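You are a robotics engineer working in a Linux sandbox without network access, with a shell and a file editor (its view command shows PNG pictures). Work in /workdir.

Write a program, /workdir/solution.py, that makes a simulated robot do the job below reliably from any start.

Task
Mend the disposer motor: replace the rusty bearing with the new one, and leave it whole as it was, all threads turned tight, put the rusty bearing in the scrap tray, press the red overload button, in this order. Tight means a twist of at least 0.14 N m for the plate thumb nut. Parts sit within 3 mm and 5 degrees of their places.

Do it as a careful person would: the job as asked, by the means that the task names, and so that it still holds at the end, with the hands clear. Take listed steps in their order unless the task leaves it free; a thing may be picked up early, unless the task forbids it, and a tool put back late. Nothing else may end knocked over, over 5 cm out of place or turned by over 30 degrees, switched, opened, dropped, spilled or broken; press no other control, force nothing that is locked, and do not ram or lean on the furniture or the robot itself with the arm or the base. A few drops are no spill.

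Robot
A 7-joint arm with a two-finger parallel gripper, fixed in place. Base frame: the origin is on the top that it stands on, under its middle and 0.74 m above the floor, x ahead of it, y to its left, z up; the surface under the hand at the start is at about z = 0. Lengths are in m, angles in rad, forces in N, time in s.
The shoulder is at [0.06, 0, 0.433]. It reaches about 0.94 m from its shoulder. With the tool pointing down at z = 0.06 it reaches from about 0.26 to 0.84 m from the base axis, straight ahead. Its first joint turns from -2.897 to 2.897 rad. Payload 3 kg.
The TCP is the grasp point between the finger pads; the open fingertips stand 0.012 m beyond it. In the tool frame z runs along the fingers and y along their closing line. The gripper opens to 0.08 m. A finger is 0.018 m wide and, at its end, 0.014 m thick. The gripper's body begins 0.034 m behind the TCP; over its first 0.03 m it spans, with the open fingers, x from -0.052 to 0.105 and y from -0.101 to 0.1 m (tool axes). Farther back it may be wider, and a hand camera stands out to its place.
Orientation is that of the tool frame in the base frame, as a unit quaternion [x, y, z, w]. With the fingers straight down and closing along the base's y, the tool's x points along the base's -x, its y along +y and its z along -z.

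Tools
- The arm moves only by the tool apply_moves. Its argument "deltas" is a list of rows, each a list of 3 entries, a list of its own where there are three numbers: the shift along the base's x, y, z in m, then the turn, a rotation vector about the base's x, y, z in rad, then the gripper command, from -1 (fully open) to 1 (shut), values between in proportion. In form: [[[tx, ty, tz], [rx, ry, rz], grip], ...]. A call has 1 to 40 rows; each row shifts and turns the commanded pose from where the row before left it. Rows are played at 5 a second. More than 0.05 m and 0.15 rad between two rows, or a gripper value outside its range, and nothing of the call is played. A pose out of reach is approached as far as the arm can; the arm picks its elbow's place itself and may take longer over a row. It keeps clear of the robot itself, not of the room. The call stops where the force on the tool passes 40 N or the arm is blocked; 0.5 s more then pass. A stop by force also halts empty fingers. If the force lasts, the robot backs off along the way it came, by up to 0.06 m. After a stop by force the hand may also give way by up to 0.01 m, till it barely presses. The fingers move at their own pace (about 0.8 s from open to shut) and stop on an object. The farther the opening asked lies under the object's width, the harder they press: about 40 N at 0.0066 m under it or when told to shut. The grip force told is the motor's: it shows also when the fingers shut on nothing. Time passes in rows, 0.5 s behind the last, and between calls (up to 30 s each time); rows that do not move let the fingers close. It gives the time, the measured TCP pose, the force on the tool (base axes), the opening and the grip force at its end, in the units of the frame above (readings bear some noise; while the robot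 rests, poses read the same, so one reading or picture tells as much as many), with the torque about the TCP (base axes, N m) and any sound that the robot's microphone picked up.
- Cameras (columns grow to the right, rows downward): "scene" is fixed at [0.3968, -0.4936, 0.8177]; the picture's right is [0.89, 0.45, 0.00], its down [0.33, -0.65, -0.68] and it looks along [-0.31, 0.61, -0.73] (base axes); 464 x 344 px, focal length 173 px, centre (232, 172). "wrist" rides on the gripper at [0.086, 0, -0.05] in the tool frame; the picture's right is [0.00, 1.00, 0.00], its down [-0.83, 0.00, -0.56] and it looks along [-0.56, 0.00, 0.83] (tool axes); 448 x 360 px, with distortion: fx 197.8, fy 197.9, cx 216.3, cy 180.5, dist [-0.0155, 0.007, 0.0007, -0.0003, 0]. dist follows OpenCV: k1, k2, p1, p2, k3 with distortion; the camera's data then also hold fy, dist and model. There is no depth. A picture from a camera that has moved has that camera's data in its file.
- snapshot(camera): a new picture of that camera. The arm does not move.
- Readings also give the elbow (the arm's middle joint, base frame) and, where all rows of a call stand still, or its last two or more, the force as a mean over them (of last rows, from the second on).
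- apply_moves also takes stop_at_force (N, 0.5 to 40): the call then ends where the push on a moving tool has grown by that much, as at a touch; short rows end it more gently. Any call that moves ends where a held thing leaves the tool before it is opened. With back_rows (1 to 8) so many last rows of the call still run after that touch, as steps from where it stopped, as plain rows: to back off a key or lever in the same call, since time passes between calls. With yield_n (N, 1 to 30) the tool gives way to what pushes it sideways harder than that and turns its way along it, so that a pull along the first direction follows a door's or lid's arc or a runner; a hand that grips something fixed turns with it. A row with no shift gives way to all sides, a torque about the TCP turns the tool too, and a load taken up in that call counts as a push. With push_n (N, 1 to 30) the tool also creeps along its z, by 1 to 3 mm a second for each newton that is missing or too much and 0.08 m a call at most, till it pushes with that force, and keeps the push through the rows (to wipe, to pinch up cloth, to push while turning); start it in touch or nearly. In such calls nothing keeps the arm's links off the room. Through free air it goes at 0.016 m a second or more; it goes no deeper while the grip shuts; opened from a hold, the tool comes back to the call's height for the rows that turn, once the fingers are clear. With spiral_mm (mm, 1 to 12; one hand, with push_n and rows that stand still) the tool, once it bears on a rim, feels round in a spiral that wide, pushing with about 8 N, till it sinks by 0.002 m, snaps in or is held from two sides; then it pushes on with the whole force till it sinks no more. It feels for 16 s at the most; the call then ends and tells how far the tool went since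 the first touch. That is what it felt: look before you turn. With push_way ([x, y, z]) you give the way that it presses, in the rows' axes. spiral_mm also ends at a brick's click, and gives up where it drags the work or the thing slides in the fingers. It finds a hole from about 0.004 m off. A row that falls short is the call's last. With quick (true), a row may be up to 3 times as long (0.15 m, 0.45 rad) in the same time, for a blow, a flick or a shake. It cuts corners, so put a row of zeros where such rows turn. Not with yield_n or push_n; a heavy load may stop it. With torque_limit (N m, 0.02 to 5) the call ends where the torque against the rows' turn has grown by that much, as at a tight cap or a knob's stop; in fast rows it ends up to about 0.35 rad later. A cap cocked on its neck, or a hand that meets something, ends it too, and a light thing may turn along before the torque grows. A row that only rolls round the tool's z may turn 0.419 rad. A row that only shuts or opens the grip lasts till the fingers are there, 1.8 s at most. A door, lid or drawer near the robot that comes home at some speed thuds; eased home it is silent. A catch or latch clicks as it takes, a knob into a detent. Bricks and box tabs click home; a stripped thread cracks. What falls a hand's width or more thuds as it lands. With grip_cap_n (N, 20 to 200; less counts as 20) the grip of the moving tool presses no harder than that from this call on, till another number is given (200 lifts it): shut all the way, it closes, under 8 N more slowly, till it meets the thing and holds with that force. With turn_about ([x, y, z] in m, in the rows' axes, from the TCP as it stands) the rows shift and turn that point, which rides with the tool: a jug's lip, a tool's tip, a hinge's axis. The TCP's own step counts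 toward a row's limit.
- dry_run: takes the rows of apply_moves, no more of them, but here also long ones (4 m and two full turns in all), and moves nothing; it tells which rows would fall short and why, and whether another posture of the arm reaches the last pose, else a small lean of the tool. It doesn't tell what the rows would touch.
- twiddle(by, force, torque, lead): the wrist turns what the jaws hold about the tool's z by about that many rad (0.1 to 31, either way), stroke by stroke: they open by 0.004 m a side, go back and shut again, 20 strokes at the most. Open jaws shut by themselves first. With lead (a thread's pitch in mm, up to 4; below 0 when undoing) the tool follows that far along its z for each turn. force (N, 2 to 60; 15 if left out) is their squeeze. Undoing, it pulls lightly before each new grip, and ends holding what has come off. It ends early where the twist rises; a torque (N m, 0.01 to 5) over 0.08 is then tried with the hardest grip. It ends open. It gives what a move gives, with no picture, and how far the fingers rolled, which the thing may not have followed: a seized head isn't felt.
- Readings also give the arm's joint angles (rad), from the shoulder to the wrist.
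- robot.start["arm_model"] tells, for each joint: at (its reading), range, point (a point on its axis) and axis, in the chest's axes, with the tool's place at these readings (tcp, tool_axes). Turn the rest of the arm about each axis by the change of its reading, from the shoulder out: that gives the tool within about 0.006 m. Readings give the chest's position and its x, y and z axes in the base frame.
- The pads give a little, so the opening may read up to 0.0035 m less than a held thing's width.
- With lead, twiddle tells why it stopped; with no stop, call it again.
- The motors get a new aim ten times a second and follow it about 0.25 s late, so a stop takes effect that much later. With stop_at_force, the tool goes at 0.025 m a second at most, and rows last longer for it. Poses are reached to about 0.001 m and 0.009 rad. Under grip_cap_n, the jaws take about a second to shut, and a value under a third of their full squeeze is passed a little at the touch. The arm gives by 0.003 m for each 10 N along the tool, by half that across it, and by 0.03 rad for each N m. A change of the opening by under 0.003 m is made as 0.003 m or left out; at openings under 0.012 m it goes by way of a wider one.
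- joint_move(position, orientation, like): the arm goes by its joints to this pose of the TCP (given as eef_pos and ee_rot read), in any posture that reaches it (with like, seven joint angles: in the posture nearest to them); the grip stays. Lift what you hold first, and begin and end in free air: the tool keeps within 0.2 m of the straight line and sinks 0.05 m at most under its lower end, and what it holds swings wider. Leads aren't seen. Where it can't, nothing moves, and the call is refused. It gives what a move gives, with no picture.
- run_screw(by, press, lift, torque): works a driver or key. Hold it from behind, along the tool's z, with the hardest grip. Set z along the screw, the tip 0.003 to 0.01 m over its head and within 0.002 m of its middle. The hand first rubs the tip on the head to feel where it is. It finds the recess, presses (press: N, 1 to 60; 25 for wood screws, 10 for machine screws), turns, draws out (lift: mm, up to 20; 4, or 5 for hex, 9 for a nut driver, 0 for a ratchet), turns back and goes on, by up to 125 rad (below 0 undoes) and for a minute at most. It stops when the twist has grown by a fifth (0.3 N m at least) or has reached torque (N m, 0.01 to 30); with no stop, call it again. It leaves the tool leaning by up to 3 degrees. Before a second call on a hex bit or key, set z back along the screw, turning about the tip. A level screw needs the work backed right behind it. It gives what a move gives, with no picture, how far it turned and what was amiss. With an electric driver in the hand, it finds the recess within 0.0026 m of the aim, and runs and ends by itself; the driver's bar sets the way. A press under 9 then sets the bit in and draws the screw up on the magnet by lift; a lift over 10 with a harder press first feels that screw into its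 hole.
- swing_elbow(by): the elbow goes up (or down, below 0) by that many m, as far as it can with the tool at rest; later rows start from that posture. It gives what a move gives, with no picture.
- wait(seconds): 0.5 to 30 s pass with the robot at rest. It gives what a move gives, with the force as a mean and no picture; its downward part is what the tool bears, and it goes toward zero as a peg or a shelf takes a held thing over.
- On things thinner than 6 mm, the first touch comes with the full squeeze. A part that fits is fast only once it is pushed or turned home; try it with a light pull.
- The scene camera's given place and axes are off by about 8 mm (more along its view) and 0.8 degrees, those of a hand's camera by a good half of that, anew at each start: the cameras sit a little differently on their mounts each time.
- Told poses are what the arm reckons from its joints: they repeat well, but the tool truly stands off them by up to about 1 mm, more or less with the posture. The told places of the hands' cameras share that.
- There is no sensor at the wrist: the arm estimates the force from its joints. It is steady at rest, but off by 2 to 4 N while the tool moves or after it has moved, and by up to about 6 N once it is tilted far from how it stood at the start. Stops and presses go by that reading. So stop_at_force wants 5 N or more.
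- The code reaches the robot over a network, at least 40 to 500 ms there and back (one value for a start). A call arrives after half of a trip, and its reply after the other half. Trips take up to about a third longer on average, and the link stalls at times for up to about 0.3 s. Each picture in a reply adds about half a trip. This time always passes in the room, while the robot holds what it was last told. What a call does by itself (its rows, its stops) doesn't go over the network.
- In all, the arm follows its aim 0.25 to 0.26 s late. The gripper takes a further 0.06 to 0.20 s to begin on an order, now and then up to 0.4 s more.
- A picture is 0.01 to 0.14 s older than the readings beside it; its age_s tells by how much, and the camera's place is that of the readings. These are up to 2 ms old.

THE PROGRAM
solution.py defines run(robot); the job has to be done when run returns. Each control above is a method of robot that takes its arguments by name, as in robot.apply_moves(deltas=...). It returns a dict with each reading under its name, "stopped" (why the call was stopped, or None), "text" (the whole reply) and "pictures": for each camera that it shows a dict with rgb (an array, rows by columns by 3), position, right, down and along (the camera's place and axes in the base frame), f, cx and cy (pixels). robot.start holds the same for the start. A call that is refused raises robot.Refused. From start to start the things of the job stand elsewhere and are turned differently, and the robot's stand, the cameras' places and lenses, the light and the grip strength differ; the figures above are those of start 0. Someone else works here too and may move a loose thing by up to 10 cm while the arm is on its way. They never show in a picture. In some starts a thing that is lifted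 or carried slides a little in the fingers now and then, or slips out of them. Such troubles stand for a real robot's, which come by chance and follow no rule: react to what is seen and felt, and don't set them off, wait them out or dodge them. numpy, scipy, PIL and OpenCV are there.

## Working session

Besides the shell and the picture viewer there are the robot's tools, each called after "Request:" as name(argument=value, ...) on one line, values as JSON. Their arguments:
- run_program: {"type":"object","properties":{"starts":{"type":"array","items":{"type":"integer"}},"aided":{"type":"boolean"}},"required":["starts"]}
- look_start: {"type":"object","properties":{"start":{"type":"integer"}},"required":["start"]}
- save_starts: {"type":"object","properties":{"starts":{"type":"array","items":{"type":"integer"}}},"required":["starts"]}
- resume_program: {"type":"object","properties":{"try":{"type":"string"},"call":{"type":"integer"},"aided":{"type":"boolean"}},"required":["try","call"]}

Start 0 reads:
clock: 0.0
eef_pos: [0.3879, 0.3021, 0.49]
ee_rot: [0.002, 1.0, 0.0, 0.0]
force: [0.0, 0.0, 0.0]
torque: [0.0, 0.0, 0.0]
finger_gap: 0.08
gripper_force: 0.1
joint angles: [0.698, -0.347, 0.042, 2.285, 0.016, 1.204, 0.735]
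elbow: [0.035, -0.0171, 0.758]
chest position: [-0.0001, 0.0001, 0.433]
chest axes: [[1.0, -0.0004, 0.0], [0.0004, 1.0, 0.0], [0.0, 0.0, 1.0]]
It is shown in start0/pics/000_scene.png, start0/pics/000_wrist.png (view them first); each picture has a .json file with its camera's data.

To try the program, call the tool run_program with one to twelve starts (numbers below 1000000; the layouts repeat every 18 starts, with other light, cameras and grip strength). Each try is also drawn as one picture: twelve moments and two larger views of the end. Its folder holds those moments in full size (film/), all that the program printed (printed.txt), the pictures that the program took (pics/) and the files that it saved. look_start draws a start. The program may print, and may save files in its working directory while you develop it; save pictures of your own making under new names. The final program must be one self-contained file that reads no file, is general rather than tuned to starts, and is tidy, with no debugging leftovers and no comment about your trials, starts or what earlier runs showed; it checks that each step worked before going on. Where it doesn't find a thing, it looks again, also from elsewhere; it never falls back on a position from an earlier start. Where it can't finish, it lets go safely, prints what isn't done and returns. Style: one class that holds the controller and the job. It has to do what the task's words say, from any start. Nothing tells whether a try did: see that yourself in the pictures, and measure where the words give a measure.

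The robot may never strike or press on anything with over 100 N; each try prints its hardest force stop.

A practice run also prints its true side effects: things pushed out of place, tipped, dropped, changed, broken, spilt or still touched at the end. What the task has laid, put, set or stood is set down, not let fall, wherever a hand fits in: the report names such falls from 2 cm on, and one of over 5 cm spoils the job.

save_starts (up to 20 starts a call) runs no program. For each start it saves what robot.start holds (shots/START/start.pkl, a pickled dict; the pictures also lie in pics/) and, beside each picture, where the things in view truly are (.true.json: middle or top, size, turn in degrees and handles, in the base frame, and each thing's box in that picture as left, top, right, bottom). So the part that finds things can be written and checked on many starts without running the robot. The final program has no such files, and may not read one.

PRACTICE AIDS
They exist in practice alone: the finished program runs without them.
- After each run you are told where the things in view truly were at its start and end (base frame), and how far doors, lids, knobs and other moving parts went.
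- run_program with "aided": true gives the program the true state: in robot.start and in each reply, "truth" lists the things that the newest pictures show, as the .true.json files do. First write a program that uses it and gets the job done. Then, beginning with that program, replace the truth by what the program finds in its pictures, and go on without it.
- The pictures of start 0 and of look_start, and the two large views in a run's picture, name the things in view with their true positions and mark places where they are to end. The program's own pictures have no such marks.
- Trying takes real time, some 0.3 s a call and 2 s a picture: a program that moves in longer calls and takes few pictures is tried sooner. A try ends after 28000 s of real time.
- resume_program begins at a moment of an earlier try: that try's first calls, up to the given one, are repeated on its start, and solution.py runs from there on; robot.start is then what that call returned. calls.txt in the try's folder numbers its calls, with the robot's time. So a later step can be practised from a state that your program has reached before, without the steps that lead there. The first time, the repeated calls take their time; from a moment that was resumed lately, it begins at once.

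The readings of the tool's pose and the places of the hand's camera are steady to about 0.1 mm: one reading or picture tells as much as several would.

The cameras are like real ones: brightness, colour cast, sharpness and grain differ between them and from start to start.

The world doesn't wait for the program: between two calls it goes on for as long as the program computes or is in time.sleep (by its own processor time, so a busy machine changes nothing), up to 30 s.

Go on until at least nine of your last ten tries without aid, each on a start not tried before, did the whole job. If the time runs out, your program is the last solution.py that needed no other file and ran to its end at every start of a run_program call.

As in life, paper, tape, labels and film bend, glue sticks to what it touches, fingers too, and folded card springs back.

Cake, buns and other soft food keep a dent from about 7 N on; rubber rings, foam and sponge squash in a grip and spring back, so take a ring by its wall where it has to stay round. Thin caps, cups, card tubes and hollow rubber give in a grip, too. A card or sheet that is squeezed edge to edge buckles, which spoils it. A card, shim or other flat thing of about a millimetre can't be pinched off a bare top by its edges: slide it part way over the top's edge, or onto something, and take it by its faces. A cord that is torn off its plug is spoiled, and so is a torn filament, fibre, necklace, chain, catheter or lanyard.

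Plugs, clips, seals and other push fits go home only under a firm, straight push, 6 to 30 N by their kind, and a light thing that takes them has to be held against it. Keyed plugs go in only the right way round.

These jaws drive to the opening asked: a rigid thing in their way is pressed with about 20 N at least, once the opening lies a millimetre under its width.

```bash
cd /workdir; ls -laR . | head -50; cat start0/pics/*.json; nproc; free -g; python3 -c "import numpy, scipy, cv2, PIL; print(numpy.__version__, scipy.__version__, cv2.__version__, PIL.__version__)"; pip list 2>/dev/null
```

```text
.:
total 16
drwxr-xr-x  4 agent agent 4096 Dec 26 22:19 .
drwxr-xr-x 22 root  root  4096 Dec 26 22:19 ..
drwxr-xr-x  2 agent agent 4096 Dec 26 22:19 pics
drwxr-xr-x  3 agent agent 4096 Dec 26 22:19 start0

./pics:
total 8
drwxr-xr-x 2 agent agent 4096 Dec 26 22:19 .
drwxr-xr-x 4 agent agent 4096 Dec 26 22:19 ..

./start0:
total 12
drwxr-xr-x 3 agent agent 4096 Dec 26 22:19 .
drwxr-xr-x 4 agent agent 4096 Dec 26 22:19 ..
drwxr-xr-x 2 agent agent 4096 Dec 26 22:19 pics

./start0/pics:
total 472
drwxr-xr-x 2 agent agent   4096 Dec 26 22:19 .
drwxr-xr-x 3 agent agent   4096 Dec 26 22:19 ..
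-rw-r--r-- 1 agent agent    195 Jan  1  1970 000_scene.json
-rw-r--r-- 1 agent agent 258121 Jan  1  1970 000_scene.png
-rw-r--r-- 1 agent agent    270 Jan  1  1970 000_wrist.json
-rw-r--r-- 1 agent agent 204125 Jan  1  1970 000_wrist.png
{"position": [0.3968, -0.4936, 0.8177], "right": [0.8942, 0.4477, 0.0], "down": [0.3268, -0.6527, -0.6835], "along": [-0.306, 0.6112, -0.73], "f": 173.4, "cx": 232.0, "cy": 172.0, "age_s": 0.074}{"position": [0.3022, 0.3026, 0.5413], "right": [0.0012, 1.0, 0.0], "down": [0.8277, -0.001, 0.5612], "along": [0.5612, -0.0006, -0.8277], "f": 197.8, "cx": 216.3, "cy": 180.5, "fy": 197.9, "dist": [-0.0155, 0.007, 0.0007, -0.0003, 0], "model": "radial", "age_s": 0.085}2
               total        used        free      shared  buff/cache   available
Mem:               3           0           3           0           0           3
Swap:              0           0           0
2.3.5 1.16.1 4.12.0 12.3.0
```

View /workdir/start0/pics/000_scene.png

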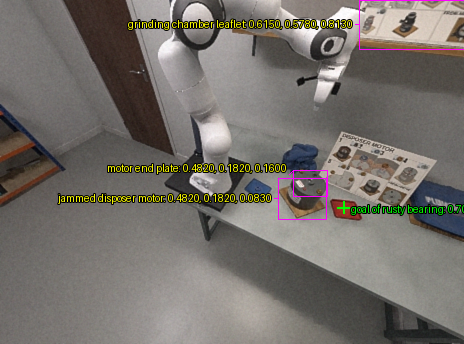

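View /workdir/start0/pics/000_wrist.png

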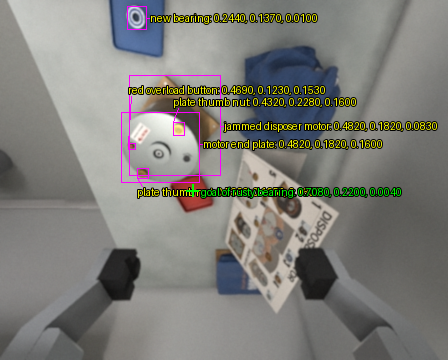

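Request:
save_starts(starts=[0,1,2,3,4,5,6,7,8,9,10,11,12,13,14,15,16,17])

```text
shots/0: start.pkl, pics/000_scene.true.json, pics/000_wrist.true.json
shots/1: start.pkl, pics/000_scene.true.json, pics/000_wrist.true.json
shots/2: start.pkl, pics/000_scene.true.json, pics/000_wrist.true.json
shots/3: start.pkl, pics/000_scene.true.json, pics/000_wrist.true.json
shots/4: start.pkl, pics/000_scene.true.json, pics/000_wrist.true.json
shots/5: start.pkl, pics/000_scene.true.json, pics/000_wrist.true.json
shots/6: start.pkl, pics/000_scene.true.json, pics/000_wrist.true.json
shots/7: start.pkl, pics/000_scene.true.json, pics/000_wrist.true.json
shots/8: start.pkl, pics/000_scene.true.json, pics/000_wrist.true.json
shots/9: start.pkl, pics/000_scene.true.json, pics/000_wrist.true.json
shots/10: start.pkl, pics/000_scene.true.json, pics/000_wrist.true.json
shots/11: start.pkl, pics/000_scene.true.json, pics/000_wrist.true.json
shots/12: start.pkl, pics/000_scene.true.json, pics/000_wrist.true.json
shots/13: start.pkl, pics/000_scene.true.json, pics/000_wrist.true.json
shots/14: start.pkl, pics/000_scene.true.json, pics/000_wrist.true.json
shots/15: start.pkl, pics/000_scene.true.json, pics/000_wrist.true.json
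shots/16: start.pkl, pics/000_scene.true.json, pics/000_wrist.true.json
shots/17: start.pkl, pics/000_scene.true.json, pics/000_wrist.true.json
```

```bash
cd /workdir; ls -R shots/0; cat shots/0/pics/*.true.json; python3 -c "
import pickle
d=pickle.load(open('shots/0/start.pkl','rb'))
for k,v in d.items():
    if k=='pictures':
        for c,p in v.items():
            print(c,{a:(b if a!='rgb' else b.shape) for a,b in p.items()})
    else: print(k,':',v)
"
```

```text
shots/0:
pics
start.pkl

shots/0/pics:
000_scene.json
000_scene.png
000_scene.true.json
000_wrist.json
000_wrist.png
000_wrist.true.json
{"time_s": 0.0, "things": [{"name": "jammed disposer motor", "centre": [0.482, 0.182, 0.083], "size": [0.19, 0.18, 0.166], "yaw": -43.0, "tilt": 0, "foot_top_z": [0.0, 0.166], "box": [278, 178, 326, 219]}, {"name": "new bearing", "centre": [0.244, 0.137, 0.01], "size": [0.035, 0.035, 0.011], "yaw": -11.0, "tilt": 0, "foot_top_z": [0.004, 0.015]}, {"name": "motor end plate", "centre": [0.482, 0.182, 0.16], "size": [0.162, 0.162, 0.019], "yaw": -43.0, "tilt": 0, "foot_top_z": [0.15, 0.169], "box": [293, 170, 327, 196]}, {"name": "plate thumb nut", "centre": [0.432, 0.228, 0.16], "size": [0.022, 0.021, 0.012], "yaw": -43.0, "tilt": 0, "foot_top_z": [0.154, 0.166]}, {"name": "plate thumb nut", "centre": [0.533, 0.135, 0.16], "size": [0.022, 0.021, 0.012], "yaw": -43.0, "tilt": 0, "foot_top_z": [0.154, 0.166]}, {"name": "jam scrap", "top": [0.708, 0.22, 0.004], "size": [0.124, 0.104], "yaw": 19.0}, {"name": "red overload button", "centre": [0.469, 0.123, 0.153], "handles": [[0.469, 0.123, 0.159]], "moves": "slides", "axis": [0.0, 0.0, -1.0], "now": -0.0, "shut_open": [0.0, 0.004]}, {"name": "grinding chamber leaflet", "centre": [0.615, 0.578, 0.813], "size": [0.42, 0.193, 0.265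], "yaw": 0.0, "tilt": 0, "foot_top_z": [0.68, 0.945], "box": [359, 0, 464, 49]}]}{"time_s": 0.0, "things": [{"name": "jammed disposer motor", "centre": [0.482, 0.182, 0.083], "size": [0.19, 0.18, 0.166], "yaw": -43.0, "tilt": 0, "foot_top_z": [0.0, 0.166], "box": [129, 75, 220, 175]}, {"name": "new bearing", "centre": [0.244, 0.137, 0.01], "size": [0.035, 0.035, 0.011], "yaw": -11.0, "tilt": 0, "foot_top_z": [0.004, 0.015], "box": [127, 6, 146, 29]}, {"name": "motor end plate", "centre": [0.482, 0.182, 0.16], "size": [0.162, 0.162, 0.019], "yaw": -43.0, "tilt": 0, "foot_top_z": [0.15, 0.169], "box": [121, 112, 199, 182]}, {"name": "plate thumb nut", "centre": [0.432, 0.228, 0.16], "size": [0.022, 0.021, 0.012], "yaw": -43.0, "tilt": 0, "foot_top_z": [0.154, 0.166], "box": [173, 122, 184, 135]}, {"name": "plate thumb nut", "centre": [0.533, 0.135, 0.16], "size": [0.022, 0.021, 0.012], "yaw": -43.0, "tilt": 0, "foot_top_z": [0.154, 0.166], "box": [137, 168, 148, 178]}, {"name": "jam scrap", "top": [0.708, 0.22, 0.004], "size": [0.124, 0.104], "yaw": 19.0}, {"name": "red overload button", "centre": [0.469, 0.123, 0.153], "handles": [[0.469, 0.123, 0.159]], "moves": "slides", "axis": [0.0, 0.0, -1.0], "now": -0.0, "shut_open": [0.0, 0.004], "box": [128, 143, 135, 149]}, {"name": "grinding chamber leaflet", "centre": [0.615, 0.578, 0.813], "size": [0.42, 0.193, 0.265], "yaw": 0.0, "tilt": 0, "foot_top_z": [0.68, 0.945]}]}stopped : None
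text : clock: 0.0
eef_pos: [0.3879, 0.3021, 0.49]
ee_rot: [0.002, 1.0, 0.0, 0.0]
force: [0.0, 0.0, 0.0]
torque: [0.0, 0.0, 0.0]
finger_gap: 0.08
gripper_force: 0.1
joint angles: [0.698, -0.347, 0.042, 2.285, 0.016, 1.204, 0.735]
elbow: [0.035, -0.0171, 0.758]
chest position: [-0.0001, 0.0001, 0.433]
chest axes: [[1.0, -0.0004, 0.0], [0.0004, 1.0, 0.0], [0.0, 0.0, 1.0]]
clock : 0.0
eef_pos : [0.3879, 0.3021, 0.49]
ee_rot : [0.002, 1.0, 0.0, 0.0]
force : [0.0, 0.0, 0.0]
torque : [0.0, 0.0, 0.0]
finger_gap : 0.08
gripper_force : 0.1
joint angles : [0.698, -0.347, 0.042, 2.285, 0.016, 1.204, 0.735]
elbow : [0.035, -0.0171, 0.758]
chest position : [-0.0001, 0.0001, 0.433]
chest axes : [[1.0, -0.0004, 0.0], [0.0004, 1.0, 0.0], [0.0, 0.0, 1.0]]
scene {'position': array([ 0.3968, -0.4936,  0.8177]), 'right': array([0.8942, 0.4477, 0.    ]), 'down': array([ 0.3268, -0.6527, -0.6835]), 'along': array([-0.306 ,  0.6112, -0.73  ]), 'f': 173.4, 'cx': 232.0, 'cy': 172.0, 'age_s': 0.074, 'rgb': (344, 464, 3)}
wrist {'position': array([0.3022, 0.3026, 0.5413]), 'right': array([0.0012, 1.    , 0.    ]), 'down': array([ 0.8277, -0.001 ,  0.5612]), 'along': array([ 5.612e-01, -6.000e-04, -8.277e-01]), 'f': 197.8, 'cx': 216.3, 'cy': 180.5, 'fy': 197.9, 'dist': array([-0.0155,  0.007 ,  0.0007, -0.0003,  0.    ]), 'model': 'radial', 'age_s': 0.085, 'rgb': (360, 448, 3)}
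arm_model : {'at': [0.69743, -0.34715, 0.04259, 2.28533, 0.01536, 1.20428, 0.73409], 'range': [[-2.86234, 2.86234], [-1.72788, 1.72788], [-2.86234, 2.86234], [0.10472, 3.03687], [-2.86234, 2.86234], [-0.57596, 3.12414], [-3.64774, 2.07694]], 'point': [[0.06, 0.0, 0.0], [0.06, 0.0, 0.0], [-0.0224, -0.0691, 0.2972], [0.0347, -0.0166, 0.3252], [0.3225, 0.2436, 0.2643], [0.3225, 0.2436, 0.2643], [0.3879, 0.3024, 0.1572]], 'axis': [[0.0, 0.0, 1.0], [-0.6423, 0.7665, 0.0], [-0.2608, -0.2186, 0.9403], [-0.6723, 0.7401, -0.0145], [0.6943, 0.6237, -0.3593], [-0.6683, 0.7439, -0.0001], [-0.0007, -0.0008, -1.0]], 'slides': [False, False, False, False, False, False, False], 'tcp': [0.3878, 0.3023, 0.0572], 'tool_axes': [[-1.0, 0.0022, 0.0007], [0.0022, 1.0, -0.0008], [-0.0007, -0.0008, -1.0]]}
```

```bash
cd /workdir; mkdir -p v; cat > mont.py <<'E'
import sys, cv2, numpy as np
def mont(files, out, cols=3, s=1.0):
    ims=[cv2.imread(f) if isinstance(f,str) else f for f in files]
    ims=[cv2.resize(i,None,fx=s,fy=s,interpolation=cv2.INTER_CUBIC) for i in ims]
    h=max(i.shape[0] for i in ims); w=max(i.shape[1] for i in ims)
    rows=(len(ims)+cols-1)//cols
    M=np.zeros((rows*h,cols*w,3),np.uint8)
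    for k,i in enumerate(ims):
        M[(k//cols)*h:(k//cols)*h+i.shape[0],(k%cols)*w:(k%cols)*w+i.shape[1]]=i
    cv2.imwrite(out,M)
if __name__=='__main__':
    mont(sys.argv[4:],sys.argv[1],int(sys.argv[2]),float(sys.argv[3]))
E
python3 mont.py v/a.png 3 1 shots/{0..8}/pics/000_wrist.png;python3 mont.py v/b.png 3 1 shots/{9..17}/pics/000_wrist.png; python3 mont.py v/c.png 3 1 shots/{0..8}/pics/000_scene.png
python3 - <<'E'
import json,pickle
for s in range(18):
    t=json.load(open(f'shots/{s}/pics/000_wrist.true.json'))['things']
    d=pickle.load(open(f'shots/{s}/start.pkl','rb'))
    print(s,d['eef_pos'],d['ee_rot'], d['pictures']['wrist']['f'], d['pictures']['wrist']['rgb'].shape)
    for x in t: print('    ',x['name'],x.get('centre',x.get('top')),x.get('size'),x.get('yaw'))
E
```

```text
0 [0.3879, 0.3021, 0.49] [0.002, 1.0, 0.0, 0.0] 197.8 (360, 448, 3)
     jammed disposer motor [0.482, 0.182, 0.083] [0.19, 0.18, 0.166] -43.0
     new bearing [0.244, 0.137, 0.01] [0.035, 0.035, 0.011] -11.0
     motor end plate [0.482, 0.182, 0.16] [0.162, 0.162, 0.019] -43.0
     plate thumb nut [0.432, 0.228, 0.16] [0.022, 0.021, 0.012] -43.0
     plate thumb nut [0.533, 0.135, 0.16] [0.022, 0.021, 0.012] -43.0
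     jam scrap [0.708, 0.22, 0.004] [0.124, 0.104] 19.0
     red overload button [0.469, 0.123, 0.153] None None
     grinding chamber leaflet [0.615, 0.578, 0.813] [0.42, 0.193, 0.265] 0.0
1 [0.3961, -0.2434, 0.4486] [0.0, 1.0, 0.0, 0.0] 197.8 (360, 448, 3)
     jammed disposer motor [0.46, 0.064, 0.083] [0.19, 0.18, 0.166] -6.0
     new bearing [0.256, 0.088, 0.01] [0.035, 0.035, 0.011] 1.0
     motor end plate [0.46, 0.064, 0.16] [0.162, 0.162, 0.019] -6.0
     plate thumb nut [0.391, 0.071, 0.16] [0.022, 0.021, 0.012] -6.0
     plate thumb nut [0.528, 0.057, 0.16] [0.022, 0.021, 0.012] -6.0
     jam scrap [0.665, 0.113, 0.004] [0.124, 0.104] -21.0
     red overload button [0.484, 0.009, 0.153] None None
2 [0.1955, 0.3941, 0.4867] [0.0, 1.0, 0.0, 0.0] 197.8 (360, 448, 3)
     jammed disposer motor [0.272, 0.494, 0.083] [0.19, 0.18, 0.166] 55.0
     new bearing [0.057, 0.248, 0.01] [0.035, 0.035, 0.011] 36.0
     motor end plate [0.272, 0.494, 0.16] [0.162, 0.162, 0.019] 55.0
     plate thumb nut [0.232, 0.438, 0.16] [0.022, 0.021, 0.012] 55.0
     plate thumb nut [0.312, 0.55, 0.16] [0.022, 0.021, 0.012] 55.0
     jam scrap [0.371, 0.698, 0.004] [0.124, 0.104] 66.0
3 [0.5298, -0.037, 0.5055] [0.0, 1.0, 0.0, 0.0] 197.8 (360, 448, 3)
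     jammed disposer motor [0.48, 0.222, 0.083] [0.19, 0.18, 0.166] -4.0
     new bearing [0.219, 0.144, 0.01] [0.035, 0.035, 0.011] 2.0
     motor end plate [0.48, 0.222, 0.16] [0.162, 0.162, 0.019] -4.0
     plate thumb nut [0.411, 0.226, 0.16] [0.022, 0.021, 0.012] -4.0
     plate thumb nut [0.549, 0.217, 0.16] [0.022, 0.021, 0.012] -4.0
     jam scrap [0.713, 0.228, 0.004] [0.124, 0.104] -20.0
     red overload button [0.507, 0.168, 0.153] None None
4 [-0.0749, 0.4161, 0.4496] [0.001, 1.0, -0.001, 0.0] 197.8 (360, 448, 3)
     jammed disposer motor [0.183, 0.42, 0.083] [0.19, 0.18, 0.166] 59.0
     new bearing [-0.057, 0.262, 0.01] [0.035, 0.035, 0.011] 17.0
     motor end plate [0.183, 0.42, 0.16] [0.162, 0.162, 0.019] 59.0
     plate thumb nut [0.148, 0.361, 0.16] [0.022, 0.021, 0.012] 59.0
     plate thumb nut [0.219, 0.479, 0.16] [0.022, 0.021, 0.012] 59.0
     jam scrap [0.348, 0.56, 0.004] [0.124, 0.104] 64.0
     blue work t-shirt [-0.159, 0.515, 0.04] None None
     grinding chamber leaflet [-0.081, 0.738, 0.813] [0.42, 0.193, 0.265] 45.0
5 [0.172, 0.389, 0.4218] [0.0, 1.0, 0.0, 0.0] 197.8 (360, 448, 3)
     jammed disposer motor [0.251, 0.47, 0.083] [0.19, 0.18, 0.166] 54.0
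     new bearing [0.061, 0.25, 0.01] [0.035, 0.035, 0.011] 56.0
     motor end plate [0.251, 0.47, 0.16] [0.162, 0.162, 0.019] 54.0
     plate thumb nut [0.211, 0.414, 0.16] [0.022, 0.021, 0.012] 54.0
     plate thumb nut [0.292, 0.526, 0.16] [0.022, 0.021, 0.012] 54.0
     jam scrap [0.419, 0.623, 0.004] [0.124, 0.104] 36.0
     red overload button [0.311, 0.464, 0.153] None None
6 [-0.112, 0.4723, 0.5132] [0.0, 1.0, 0.0, 0.0] 197.8 (360, 448, 3)
     jammed disposer motor [0.174, 0.466, 0.083] [0.19, 0.18, 0.166] -14.0
     new bearing [0.044, 0.246, 0.01] [0.035, 0.035, 0.011] 24.0
     motor end plate [0.174, 0.466, 0.16] [0.162, 0.162, 0.019] -14.0
     plate thumb nut [0.107, 0.482, 0.16] [0.022, 0.021, 0.012] -14.0
     plate thumb nut [0.242, 0.45, 0.16] [0.022, 0.021, 0.012] -14.0
     jam scrap [0.364, 0.692, 0.004] [0.124, 0.104] 55.0
     grinding chamber leaflet [-0.01, 0.809, 0.813] [0.42, 0.193, 0.265] 45.0
7 [0.4722, 0.0071, 0.474] [0.001, 1.0, 0.001, 0.0] 197.8 (360, 448, 3)
     jammed disposer motor [0.505, 0.115, 0.083] [0.19, 0.18, 0.166] -5.0
     new bearing [0.284, 0.132, 0.01] [0.035, 0.035, 0.011] -34.0
     motor end plate [0.505, 0.115, 0.16] [0.162, 0.162, 0.019] -5.0
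     plate thumb nut [0.436, 0.12, 0.16] [0.022, 0.021, 0.012] -5.0
     plate thumb nut [0.574, 0.109, 0.16] [0.022, 0.021, 0.012] -5.0
     jam scrap [0.779, 0.049, 0.004] [0.124, 0.104] 31.0
     red overload button [0.531, 0.06, 0.153] None None
8 [0.4049, -0.1329, 0.4712] [0.001, 1.0, 0.0, 0.0] 197.8 (360, 448, 3)
     jammed disposer motor [0.523, 0.099, 0.083] [0.19, 0.18, 0.166] -55.0
     new bearing [0.239, 0.109, 0.01] [0.035, 0.035, 0.011] -17.0
     motor end plate [0.523, 0.099, 0.16] [0.162, 0.162, 0.019] -55.0
     plate thumb nut [0.483, 0.155, 0.16] [0.022, 0.021, 0.012] -55.0
     plate thumb nut [0.563, 0.043, 0.16] [0.022, 0.021, 0.012] -55.0
     jam scrap [0.753, 0.209, 0.004] [0.124, 0.104] 5.0
     red overload button [0.498, 0.044, 0.153] None None
9 [0.3015, -0.3947, 0.4302] [0.0, 1.0, 0.0, 0.0] 197.8 (360, 448, 3)
     jammed disposer motor [0.411, -0.142, 0.083] [0.19, 0.18, 0.166] -64.0
     new bearing [0.3, 0.056, 0.01] [0.035, 0.035, 0.011] -16.0
     motor end plate [0.411, -0.142, 0.16] [0.162, 0.162, 0.019] -64.0
     plate thumb nut [0.381, -0.08, 0.16] [0.022, 0.021, 0.012] -64.0
     plate thumb nut [0.442, -0.203, 0.16] [0.022, 0.021, 0.012] -64.0
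     jam scrap [0.627, -0.295, 0.004] [0.124, 0.104] -14.0
     red overload button [0.378, -0.191, 0.153] None None
10 [0.4046, 0.1599, 0.4136] [0.0, 1.0, 0.0, 0.0] 197.8 (360, 448, 3)
     jammed disposer motor [0.399, 0.15, 0.083] [0.19, 0.18, 0.166] -6.0
     new bearing [0.204, 0.156, 0.01] [0.035, 0.035, 0.011] -4.0
     motor end plate [0.399, 0.15, 0.16] [0.162, 0.162, 0.019] -6.0
     plate thumb nut [0.33, 0.157, 0.16] [0.022, 0.021, 0.012] -6.0
     plate thumb nut [0.467, 0.143, 0.16] [0.022, 0.021, 0.012] -6.0
     jam scrap [0.629, 0.212, 0.004] [0.124, 0.104] -47.0
     red overload button [0.423, 0.095, 0.153] None None
11 [0.4802, 0.2088, 0.4234] [0.0, 1.0, 0.0, 0.0] 197.8 (360, 448, 3)
     jammed disposer motor [0.276, 0.47, 0.083] [0.19, 0.18, 0.166] 65.0
     new bearing [-0.009, 0.279, 0.01] [0.035, 0.035, 0.011] 51.0
     motor end plate [0.276, 0.47, 0.16] [0.162, 0.162, 0.019] 65.0
     plate thumb nut [0.246, 0.408, 0.16] [0.022, 0.021, 0.012] 65.0
     plate thumb nut [0.306, 0.532, 0.16] [0.022, 0.021, 0.012] 65.0
     jam scrap [0.432, 0.621, 0.004] [0.124, 0.104] 45.0
12 [0.3458, -0.153, 0.4707] [0.001, 1.0, 0.0, 0.0] 197.8 (360, 448, 3)
     jammed disposer motor [0.493, 0.15, 0.083] [0.19, 0.18, 0.166] -37.0
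     new bearing [0.204, 0.082, 0.01] [0.035, 0.035, 0.011] -17.0
     motor end plate [0.493, 0.15, 0.16] [0.162, 0.162, 0.019] -37.0
     plate thumb nut [0.438, 0.191, 0.16] [0.022, 0.021, 0.012] -37.0
     plate thumb nut [0.548, 0.108, 0.16] [0.022, 0.021, 0.012] -37.0
     jam scrap [0.77, 0.13, 0.004] [0.124, 0.104] 36.0
     red overload button [0.486, 0.09, 0.153] None None
13 [0.3814, 0.2794, 0.4298] [0.0, 1.0, 0.0, 0.0] 197.8 (360, 448, 3)
     jammed disposer motor [0.407, 0.145, 0.083] [0.19, 0.18, 0.166] 2.0
     new bearing [0.198, 0.175, 0.01] [0.035, 0.035, 0.011] 3.0
     motor end plate [0.407, 0.145, 0.16] [0.162, 0.162, 0.019] 2.0
     plate thumb nut [0.338, 0.143, 0.16] [0.022, 0.021, 0.012] 2.0
     plate thumb nut [0.476, 0.148, 0.16] [0.022, 0.021, 0.012] 2.0
     jam scrap [0.65, 0.169, 0.004] [0.124, 0.104] 8.0
     red overload button [0.438, 0.095, 0.153] None None
     grinding chamber leaflet [0.465, 0.579, 0.813] [0.42, 0.193, 0.265] 0.0
14 [0.5254, 0.0668, 0.5164] [0.001, 1.0, 0.0, 0.0] 197.8 (360, 448, 3)
     jammed disposer motor [0.516, 0.197, 0.083] [0.19, 0.18, 0.166] 19.0
     new bearing [0.191, 0.181, 0.01] [0.035, 0.035, 0.011] 28.0
     motor end plate [0.516, 0.197, 0.16] [0.162, 0.162, 0.019] 19.0
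     plate thumb nut [0.451, 0.174, 0.16] [0.022, 0.021, 0.012] 19.0
     plate thumb nut [0.582, 0.22, 0.16] [0.022, 0.021, 0.012] 19.0
     jam scrap [0.774, 0.2, 0.004] [0.124, 0.104] -38.0
     red overload button [0.562, 0.158, 0.153] None None
15 [0.2654, 0.322, 0.4499] [0.001, 1.0, 0.0, 0.0] 197.8 (360, 448, 3)
     jammed disposer motor [0.563, 0.109, 0.083] [0.19, 0.18, 0.166] 44.0
     new bearing [0.299, 0.119, 0.01] [0.035, 0.035, 0.011] 27.0
     motor end plate [0.563, 0.109, 0.16] [0.162, 0.162, 0.019] 44.0
     plate thumb nut [0.514, 0.061, 0.16] [0.022, 0.021, 0.012] 44.0
     plate thumb nut [0.613, 0.157, 0.16] [0.022, 0.021, 0.012] 44.0
     jam scrap [0.793, 0.153, 0.004] [0.124, 0.104] 19.0
     blue work t-shirt [0.402, 0.427, 0.04] None None
16 [0.317, 0.2643, 0.4247] [0.0, 1.0, 0.0, 0.0] 197.8 (360, 448, 3)
     jammed disposer motor [0.173, 0.391, 0.083] [0.19, 0.18, 0.166] 48.0
     new bearing [-0.028, 0.307, 0.01] [0.035, 0.035, 0.011] 62.0
     motor end plate [0.173, 0.391, 0.16] [0.162, 0.162, 0.019] 48.0
     plate thumb nut [0.127, 0.34, 0.16] [0.022, 0.021, 0.012] 48.0
     plate thumb nut [0.219, 0.442, 0.16] [0.022, 0.021, 0.012] 48.0
     jam scrap [0.326, 0.572, 0.004] [0.124, 0.104] 31.0
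     red overload button [0.232, 0.378, 0.153] None None
17 [0.4179, 0.1212, 0.4656] [0.001, 1.0, 0.0, 0.0] 197.8 (360, 448, 3)
     jammed disposer motor [0.52, 0.153, 0.083] [0.19, 0.18, 0.166] -31.0
     new bearing [0.297, 0.208, 0.01] [0.035, 0.035, 0.011] 5.0
     motor end plate [0.52, 0.153, 0.16] [0.162, 0.162, 0.019] -31.0
     plate thumb nut [0.461, 0.188, 0.16] [0.022, 0.021, 0.012] -31.0
     plate thumb nut [0.579, 0.117, 0.16] [0.022, 0.021, 0.012] -31.0
     jam scrap [0.745, 0.098, 0.004] [0.124, 0.104] 4.0
     red overload button [0.519, 0.093, 0.153] None None
```

View /workdir/v/a.png

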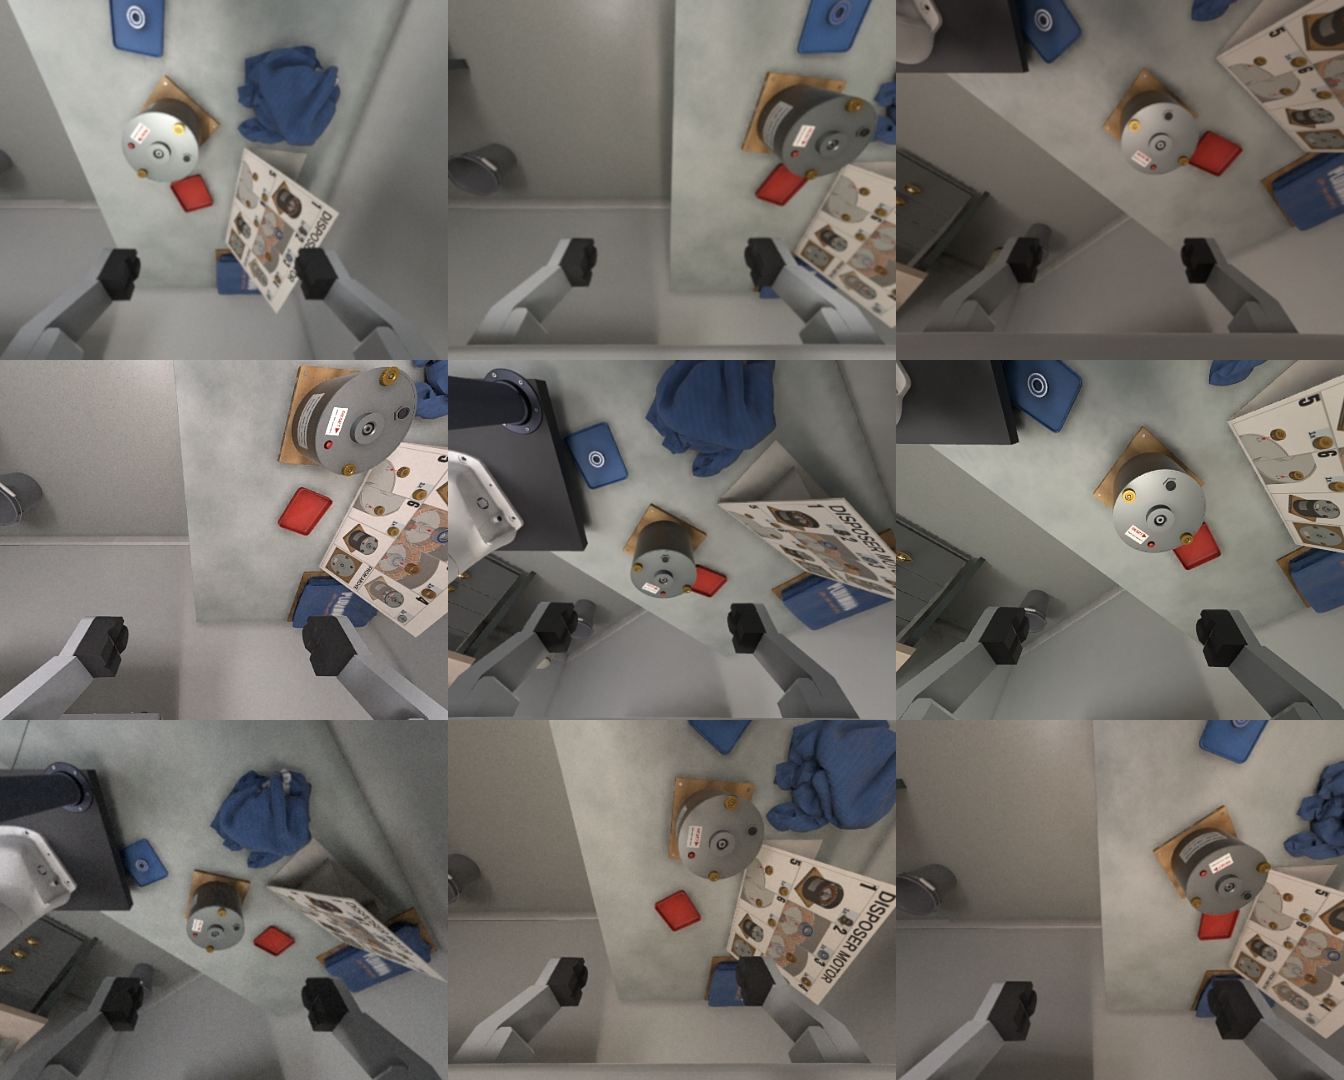

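View /workdir/v/b.png

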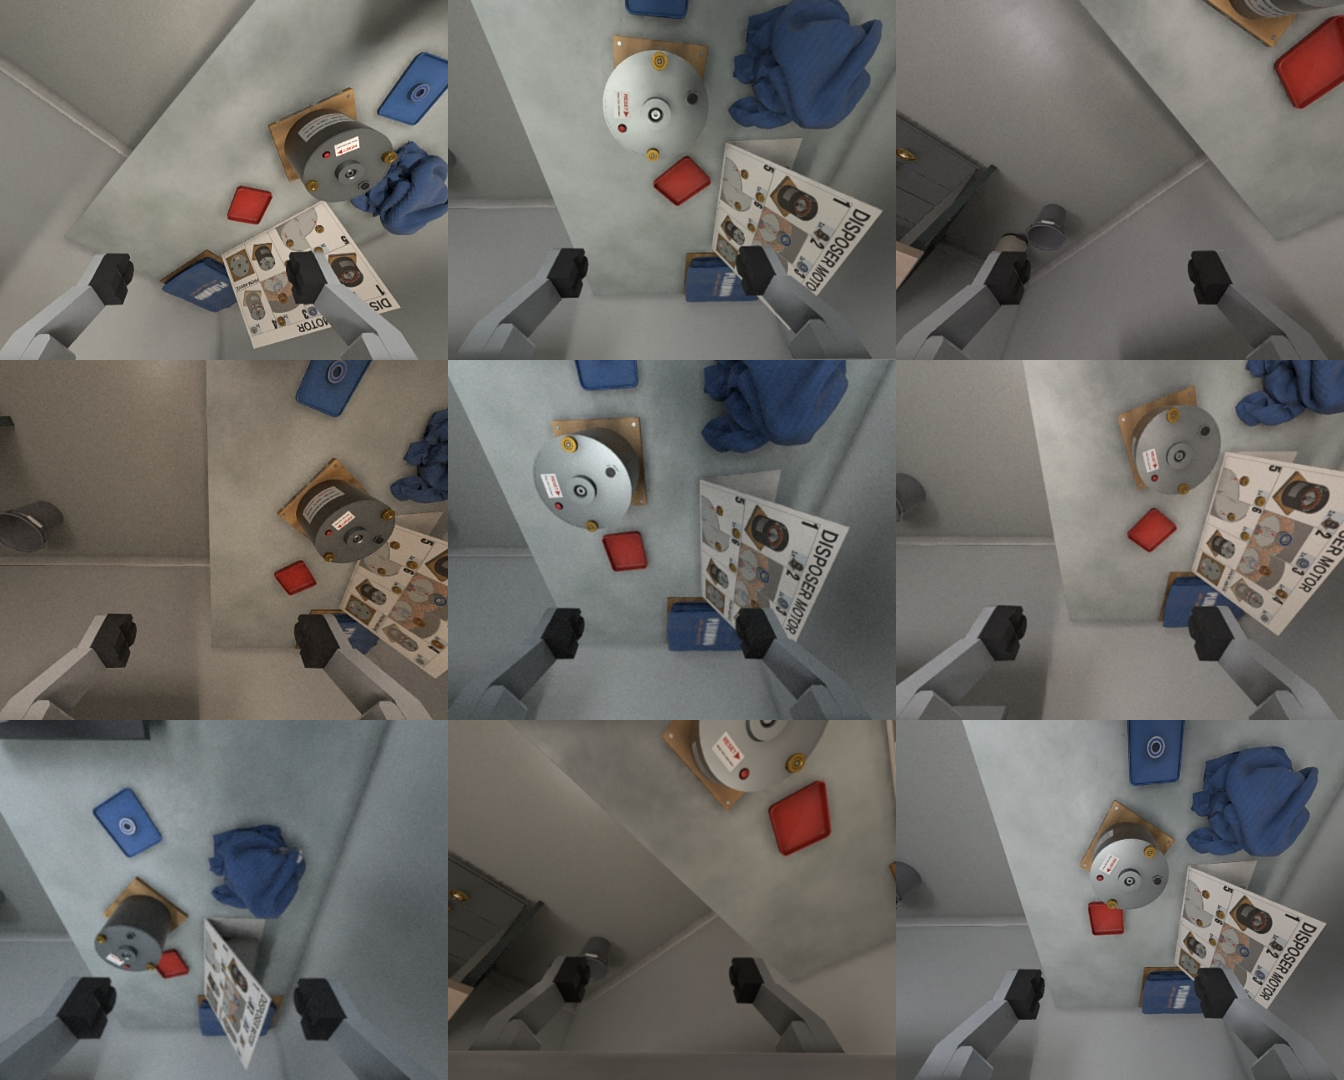

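View /workdir/v/c.png

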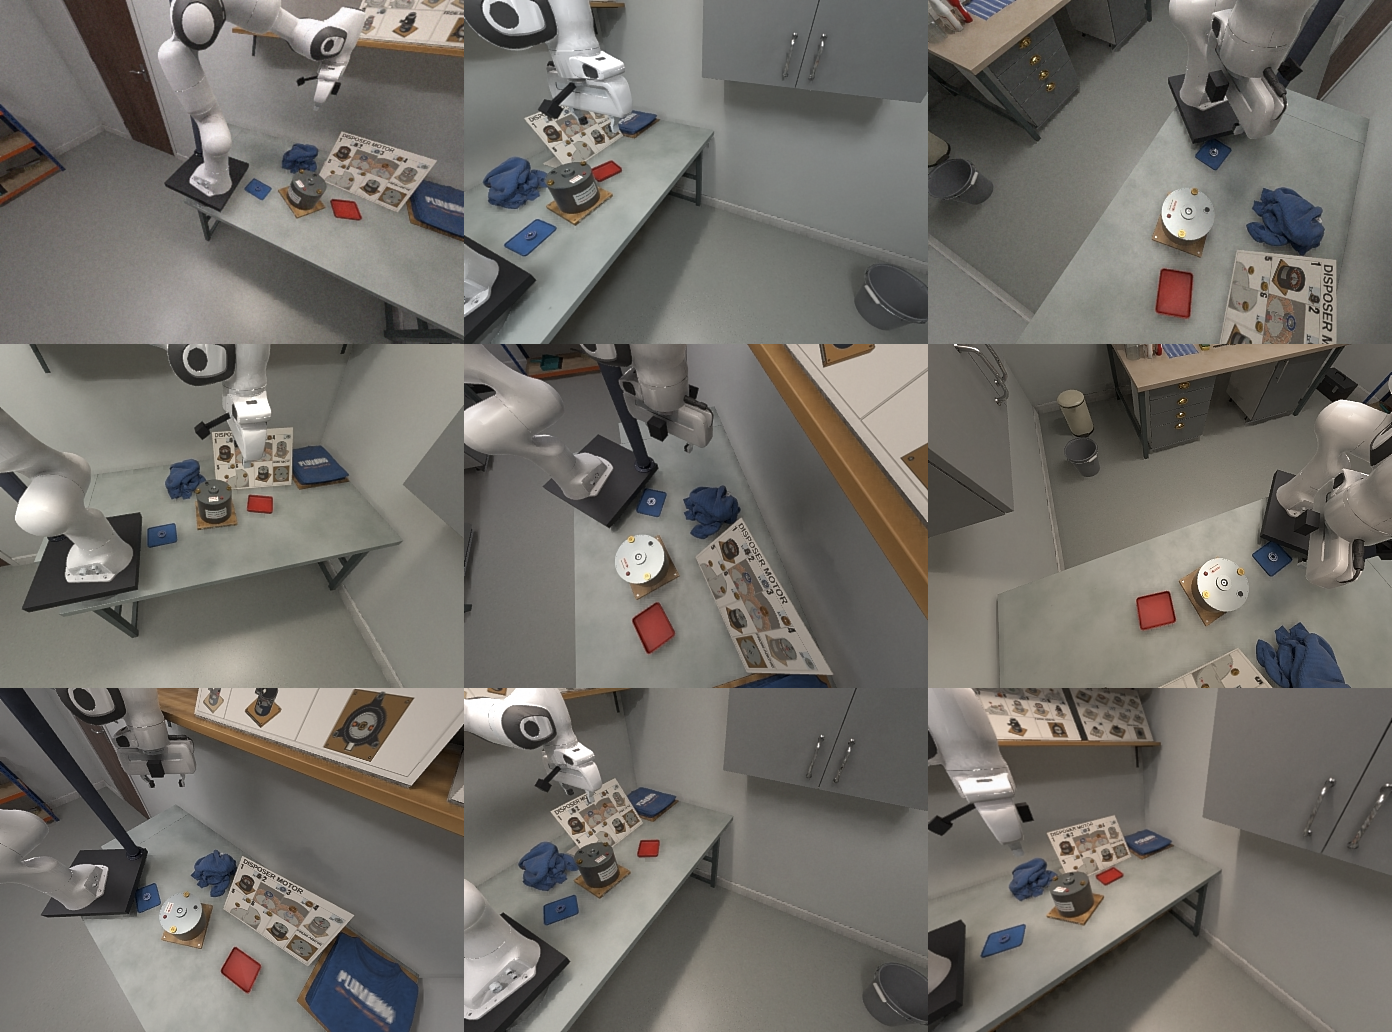

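```bash
cd /workdir; python3 - <<'E'
import json,pickle
for s in range(18):
    t=json.load(open(f'shots/{s}/pics/000_scene.true.json'))['things']
    d=pickle.load(open(f'shots/{s}/start.pkl','rb'))
    p=d['pictures']['scene']
    print(s,p['position'],p['along'],p['f'],p['rgb'].shape,d['joint angles'],[x['name'] for x in t][6:], d['pictures']['wrist']['position']-d['eef_pos'],d['pictures']['wrist']['along'])
E
cat > solution.py <<'E'
import numpy as np
from scipy.spatial.transform import Rotation as R
def run(robot):
    st=robot.start
    print([m for m in dir(robot) if not m.startswith('_')])
    print(st['truth'])
    cur={'r':st}
    def goto(p,Rm,g=-1):
        r=cur['r']
        p0=np.array(r['eef_pos']);R0=R.from_quat(r['ee_rot'])
        rv=(R.from_matrix(Rm)*R0.inv()).as_rotvec();d=np.array(p)-p0
        n=int(max(1,np.ceil(np.linalg.norm(d)/0.04),np.ceil(np.linalg.norm(rv)/0.14)))
        r=robot.apply_moves(deltas=[[list(d/n),list(rv/n),g]]*n+[[[0,0,0],[0,0,0],g]])
        cur['r']=r
        print(r['text']); print(r.keys(), r['pictures'].keys())
        return r
    D=np.diag([-1.,1,-1])
    def ori(yaw,pitch=0): return (R.from_euler('z',yaw)*R.from_euler('y',pitch)).as_matrix()@D
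    def look(target,yaw,pitch,dist):
        Rm=ori(yaw,pitch)
        al=Rm@np.array([-.56,0,.83]); c=np.array(target)-al*dist
        goto(c-Rm@np.array([.086,0,-.05]),Rm)
        return robot.snapshot(camera='wrist')
    m=np.array([0.48,0.222,0.16])
    look(m,0,0,0.25)
    look(m,0,0.55,0.18)
    look([0.66,0.47,0.14],np.pi/2*0.8,-0.2,0.30)
    look([0.56,0.47,0.19],np.pi/2*0.9,-0.2,0.18)
    look([0.70,0.47,0.19],np.pi/2*0.8,-0.2,0.18)
    look([0.56,0.42,0.10],np.pi/2*0.9,0,0.2)
    look([0.70,0.42,0.10],np.pi/2*0.8,0,0.2)
E
```

```text
0 [ 0.3968 -0.4936  0.8177] [-0.306   0.6112 -0.73  ] 173.4 (344, 464, 3) [0.698, -0.347, 0.042, 2.285, 0.016, 1.204, 0.735] ['red overload button', 'grinding chamber leaflet'] [-0.0857  0.0005  0.0513] [ 5.612e-01 -6.000e-04 -8.277e-01]
1 [ 0.0576 -0.6467  0.659 ] [ 0.7275  0.3207 -0.6065] 216.5 (344, 464, 3) [-0.37, -0.431, -0.236, 2.456, -0.108, 1.108, -0.536] ['red overload button'] [-0.0859  0.0003  0.0511] [ 0.5606 -0.0009 -0.8281]
2 [0.3987 0.6457 0.8159] [-0.1155 -0.4121 -0.9038] 220.2 (344, 464, 3) [1.189, -0.438, 0.045, 2.375, 0.021, 1.204, 1.222] [] [-0.0832  0.0004  0.0468] [ 5.625e-01 -4.000e-04 -8.268e-01]
3 [ 0.4015 -0.4932  0.8175] [ 0.1432  0.6426 -0.7527] 217.1 (344, 464, 3) [-0.058, -0.276, -0.019, 2.178, -0.005, 1.241, -0.073] ['red overload button'] [-8.57e-02  1.00e-04  5.11e-02] [ 0.5625  0.0015 -0.8268]
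4 [0.2163 0.6478 0.8158] [-0.3484 -0.2078 -0.914 ] 198.7 (344, 464, 3) [1.365, -0.393, 0.478, 2.386, 0.197, 1.117, 1.724] ['blue work t-shirt', 'grinding chamber leaflet'] [-0.0862 -0.0003  0.0513] [ 0.5615 -0.0032 -0.8275]
5 [0.4018 0.6457 0.816 ] [ 0.1757 -0.4095 -0.8953] 200.5 (344, 464, 3) [1.267, -0.426, 0.021, 2.534, 0.01, 1.033, 1.281] ['red overload button'] [-0.0865  0.0002  0.0512] [ 5.622e-01 -5.000e-04 -8.269e-01]
6 [0.394  0.6501 0.8168] [-0.5761  0.0155 -0.8172] 168.4 (344, 464, 3) [1.299, -0.22, 0.571, 2.063, 0.124, 1.267, 1.822] ['grinding chamber leaflet'] [-0.0856 -0.0002  0.051 ] [ 0.5634  0.0019 -0.8262]
7 [ 0.0567 -0.6462  0.8183] [ 0.6435  0.3547 -0.6783] 229.0 (344, 464, 3) [0.009, -0.445, 0.007, 2.416, 0.005, 1.173, 0.016] ['red overload button'] [-0.0861 -0.0004  0.0509] [ 0.563   0.     -0.8265]
8 [ 0.4058 -0.6432  0.6599] [ 0.5536  0.6471 -0.5241] 183.9 (344, 464, 3) [-0.288, -0.588, -0.07, 2.531, -0.042, 1.197, -0.33] ['red overload button'] [-0.0864 -0.0002  0.0512] [ 5.625e-01 -7.000e-04 -8.268e-01]
9 [0.0473 0.6403 0.6623] [-0.2545 -0.9219 -0.2922] 179.0 (344, 464, 3) [-1.012, -0.251, -0.009, 2.349, -0.002, 1.042, -1.021] ['red overload button'] [-0.086  0.     0.051] [ 0.5619  0.0014 -0.8272]
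10 [ 0.2229 -0.4926  0.8186] [ 0.2709  0.7084 -0.6518] 216.9 (344, 464, 3) [0.419, -0.499, 0.016, 2.618, 0.009, 1.025, 0.428] ['red overload button'] [-0.0857  0.      0.051 ] [ 0.5625 -0.0012 -0.8268]
11 [0.2231 0.4966 0.8159] [ 0.2893 -0.3206 -0.902 ] 193.0 (344, 464, 3) [0.4, -0.225, 0.059, 2.34, 0.016, 1.025, 0.449] [] [-8.58e-02  1.00e-04  5.11e-02] [ 5.616e-01 -3.000e-04 -8.274e-01]
12 [ 0.2195 -0.6402  0.6616] [-0.0399  0.9327 -0.3585] 233.8 (344, 464, 3) [0.003, -0.819, -0.408, 2.628, -0.305, 1.3, -0.199] ['red overload button'] [-0.0861  0.0003  0.0509] [ 5.624e-01 -4.000e-04 -8.269e-01]
13 [ 0.2247 -0.4945  0.8179] [ 0.4524  0.5277 -0.7189] 175.2 (344, 464, 3) [0.691, -0.367, 0.024, 2.461, 0.01, 1.047, 0.707] ['red overload button', 'grinding chamber leaflet'] [-0.0864 -0.0005  0.0511] [ 5.613e-01  2.000e-04 -8.277e-01]
14 [ 0.2265 -0.4961  0.8182] [ 0.6233  0.3699 -0.6889] 187.5 (344, 464, 3) [0.105, -0.283, 0.035, 2.157, 0.01, 1.267, 0.136] ['red overload button'] [-0.086   0.0004  0.051 ] [ 0.5622 -0.0014 -0.827 ]
15 [ 0.4025 -0.4893  0.8161] [ 0.1764  0.744  -0.6445] 200.7 (344, 464, 3) [0.986, -0.529, 0.016, 2.545, 0.009, 1.127, 0.997] ['blue work t-shirt'] [-8.56e-02  1.00e-04  5.10e-02] [ 5.623e-01  3.000e-04 -8.269e-01]
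16 [0.22   0.4962 0.8156] [-0.002  -0.3618 -0.9323] 210.9 (344, 464, 3) [0.764, -0.552, 0.031, 2.627, 0.019, 1.066, 0.784] ['red overload button'] [-0.0843  0.      0.0479] [ 0.5626 -0.002  -0.8267]
17 [ 0.3987 -0.6401  0.8221] [-0.1272  0.9417 -0.3116] 175.9 (344, 464, 3) [0.445, -0.557, -0.105, 2.522, -0.059, 1.176, 0.38] ['red overload button'] [-0.0859  0.0005  0.0511] [ 0.5626 -0.0016 -0.8268]
```

Request:
look_start(start=3)

```text
clock: 0.0
eef_pos: [0.5298, -0.037, 0.5055]
ee_rot: [0.0, 1.0, 0.0, 0.0]
force: [0.0, 0.0, 0.0]
torque: [0.0, 0.0, 0.0]
finger_gap: 0.08
gripper_force: 0.1
joint angles: [-0.058, -0.276, -0.019, 2.178, -0.005, 1.241, -0.073]
elbow: [0.053, -0.001, 0.7598]
chest position: [-0.0, 0.0, 0.4331]
chest axes: [[1.0, 0.0, 0.0], [0.0, 1.0, 0.0], [0.0, 0.0, 1.0]]
pictures: runs/002_start3/pics/000_scene.png, runs/002_start3/pics/000_wrist.png
```

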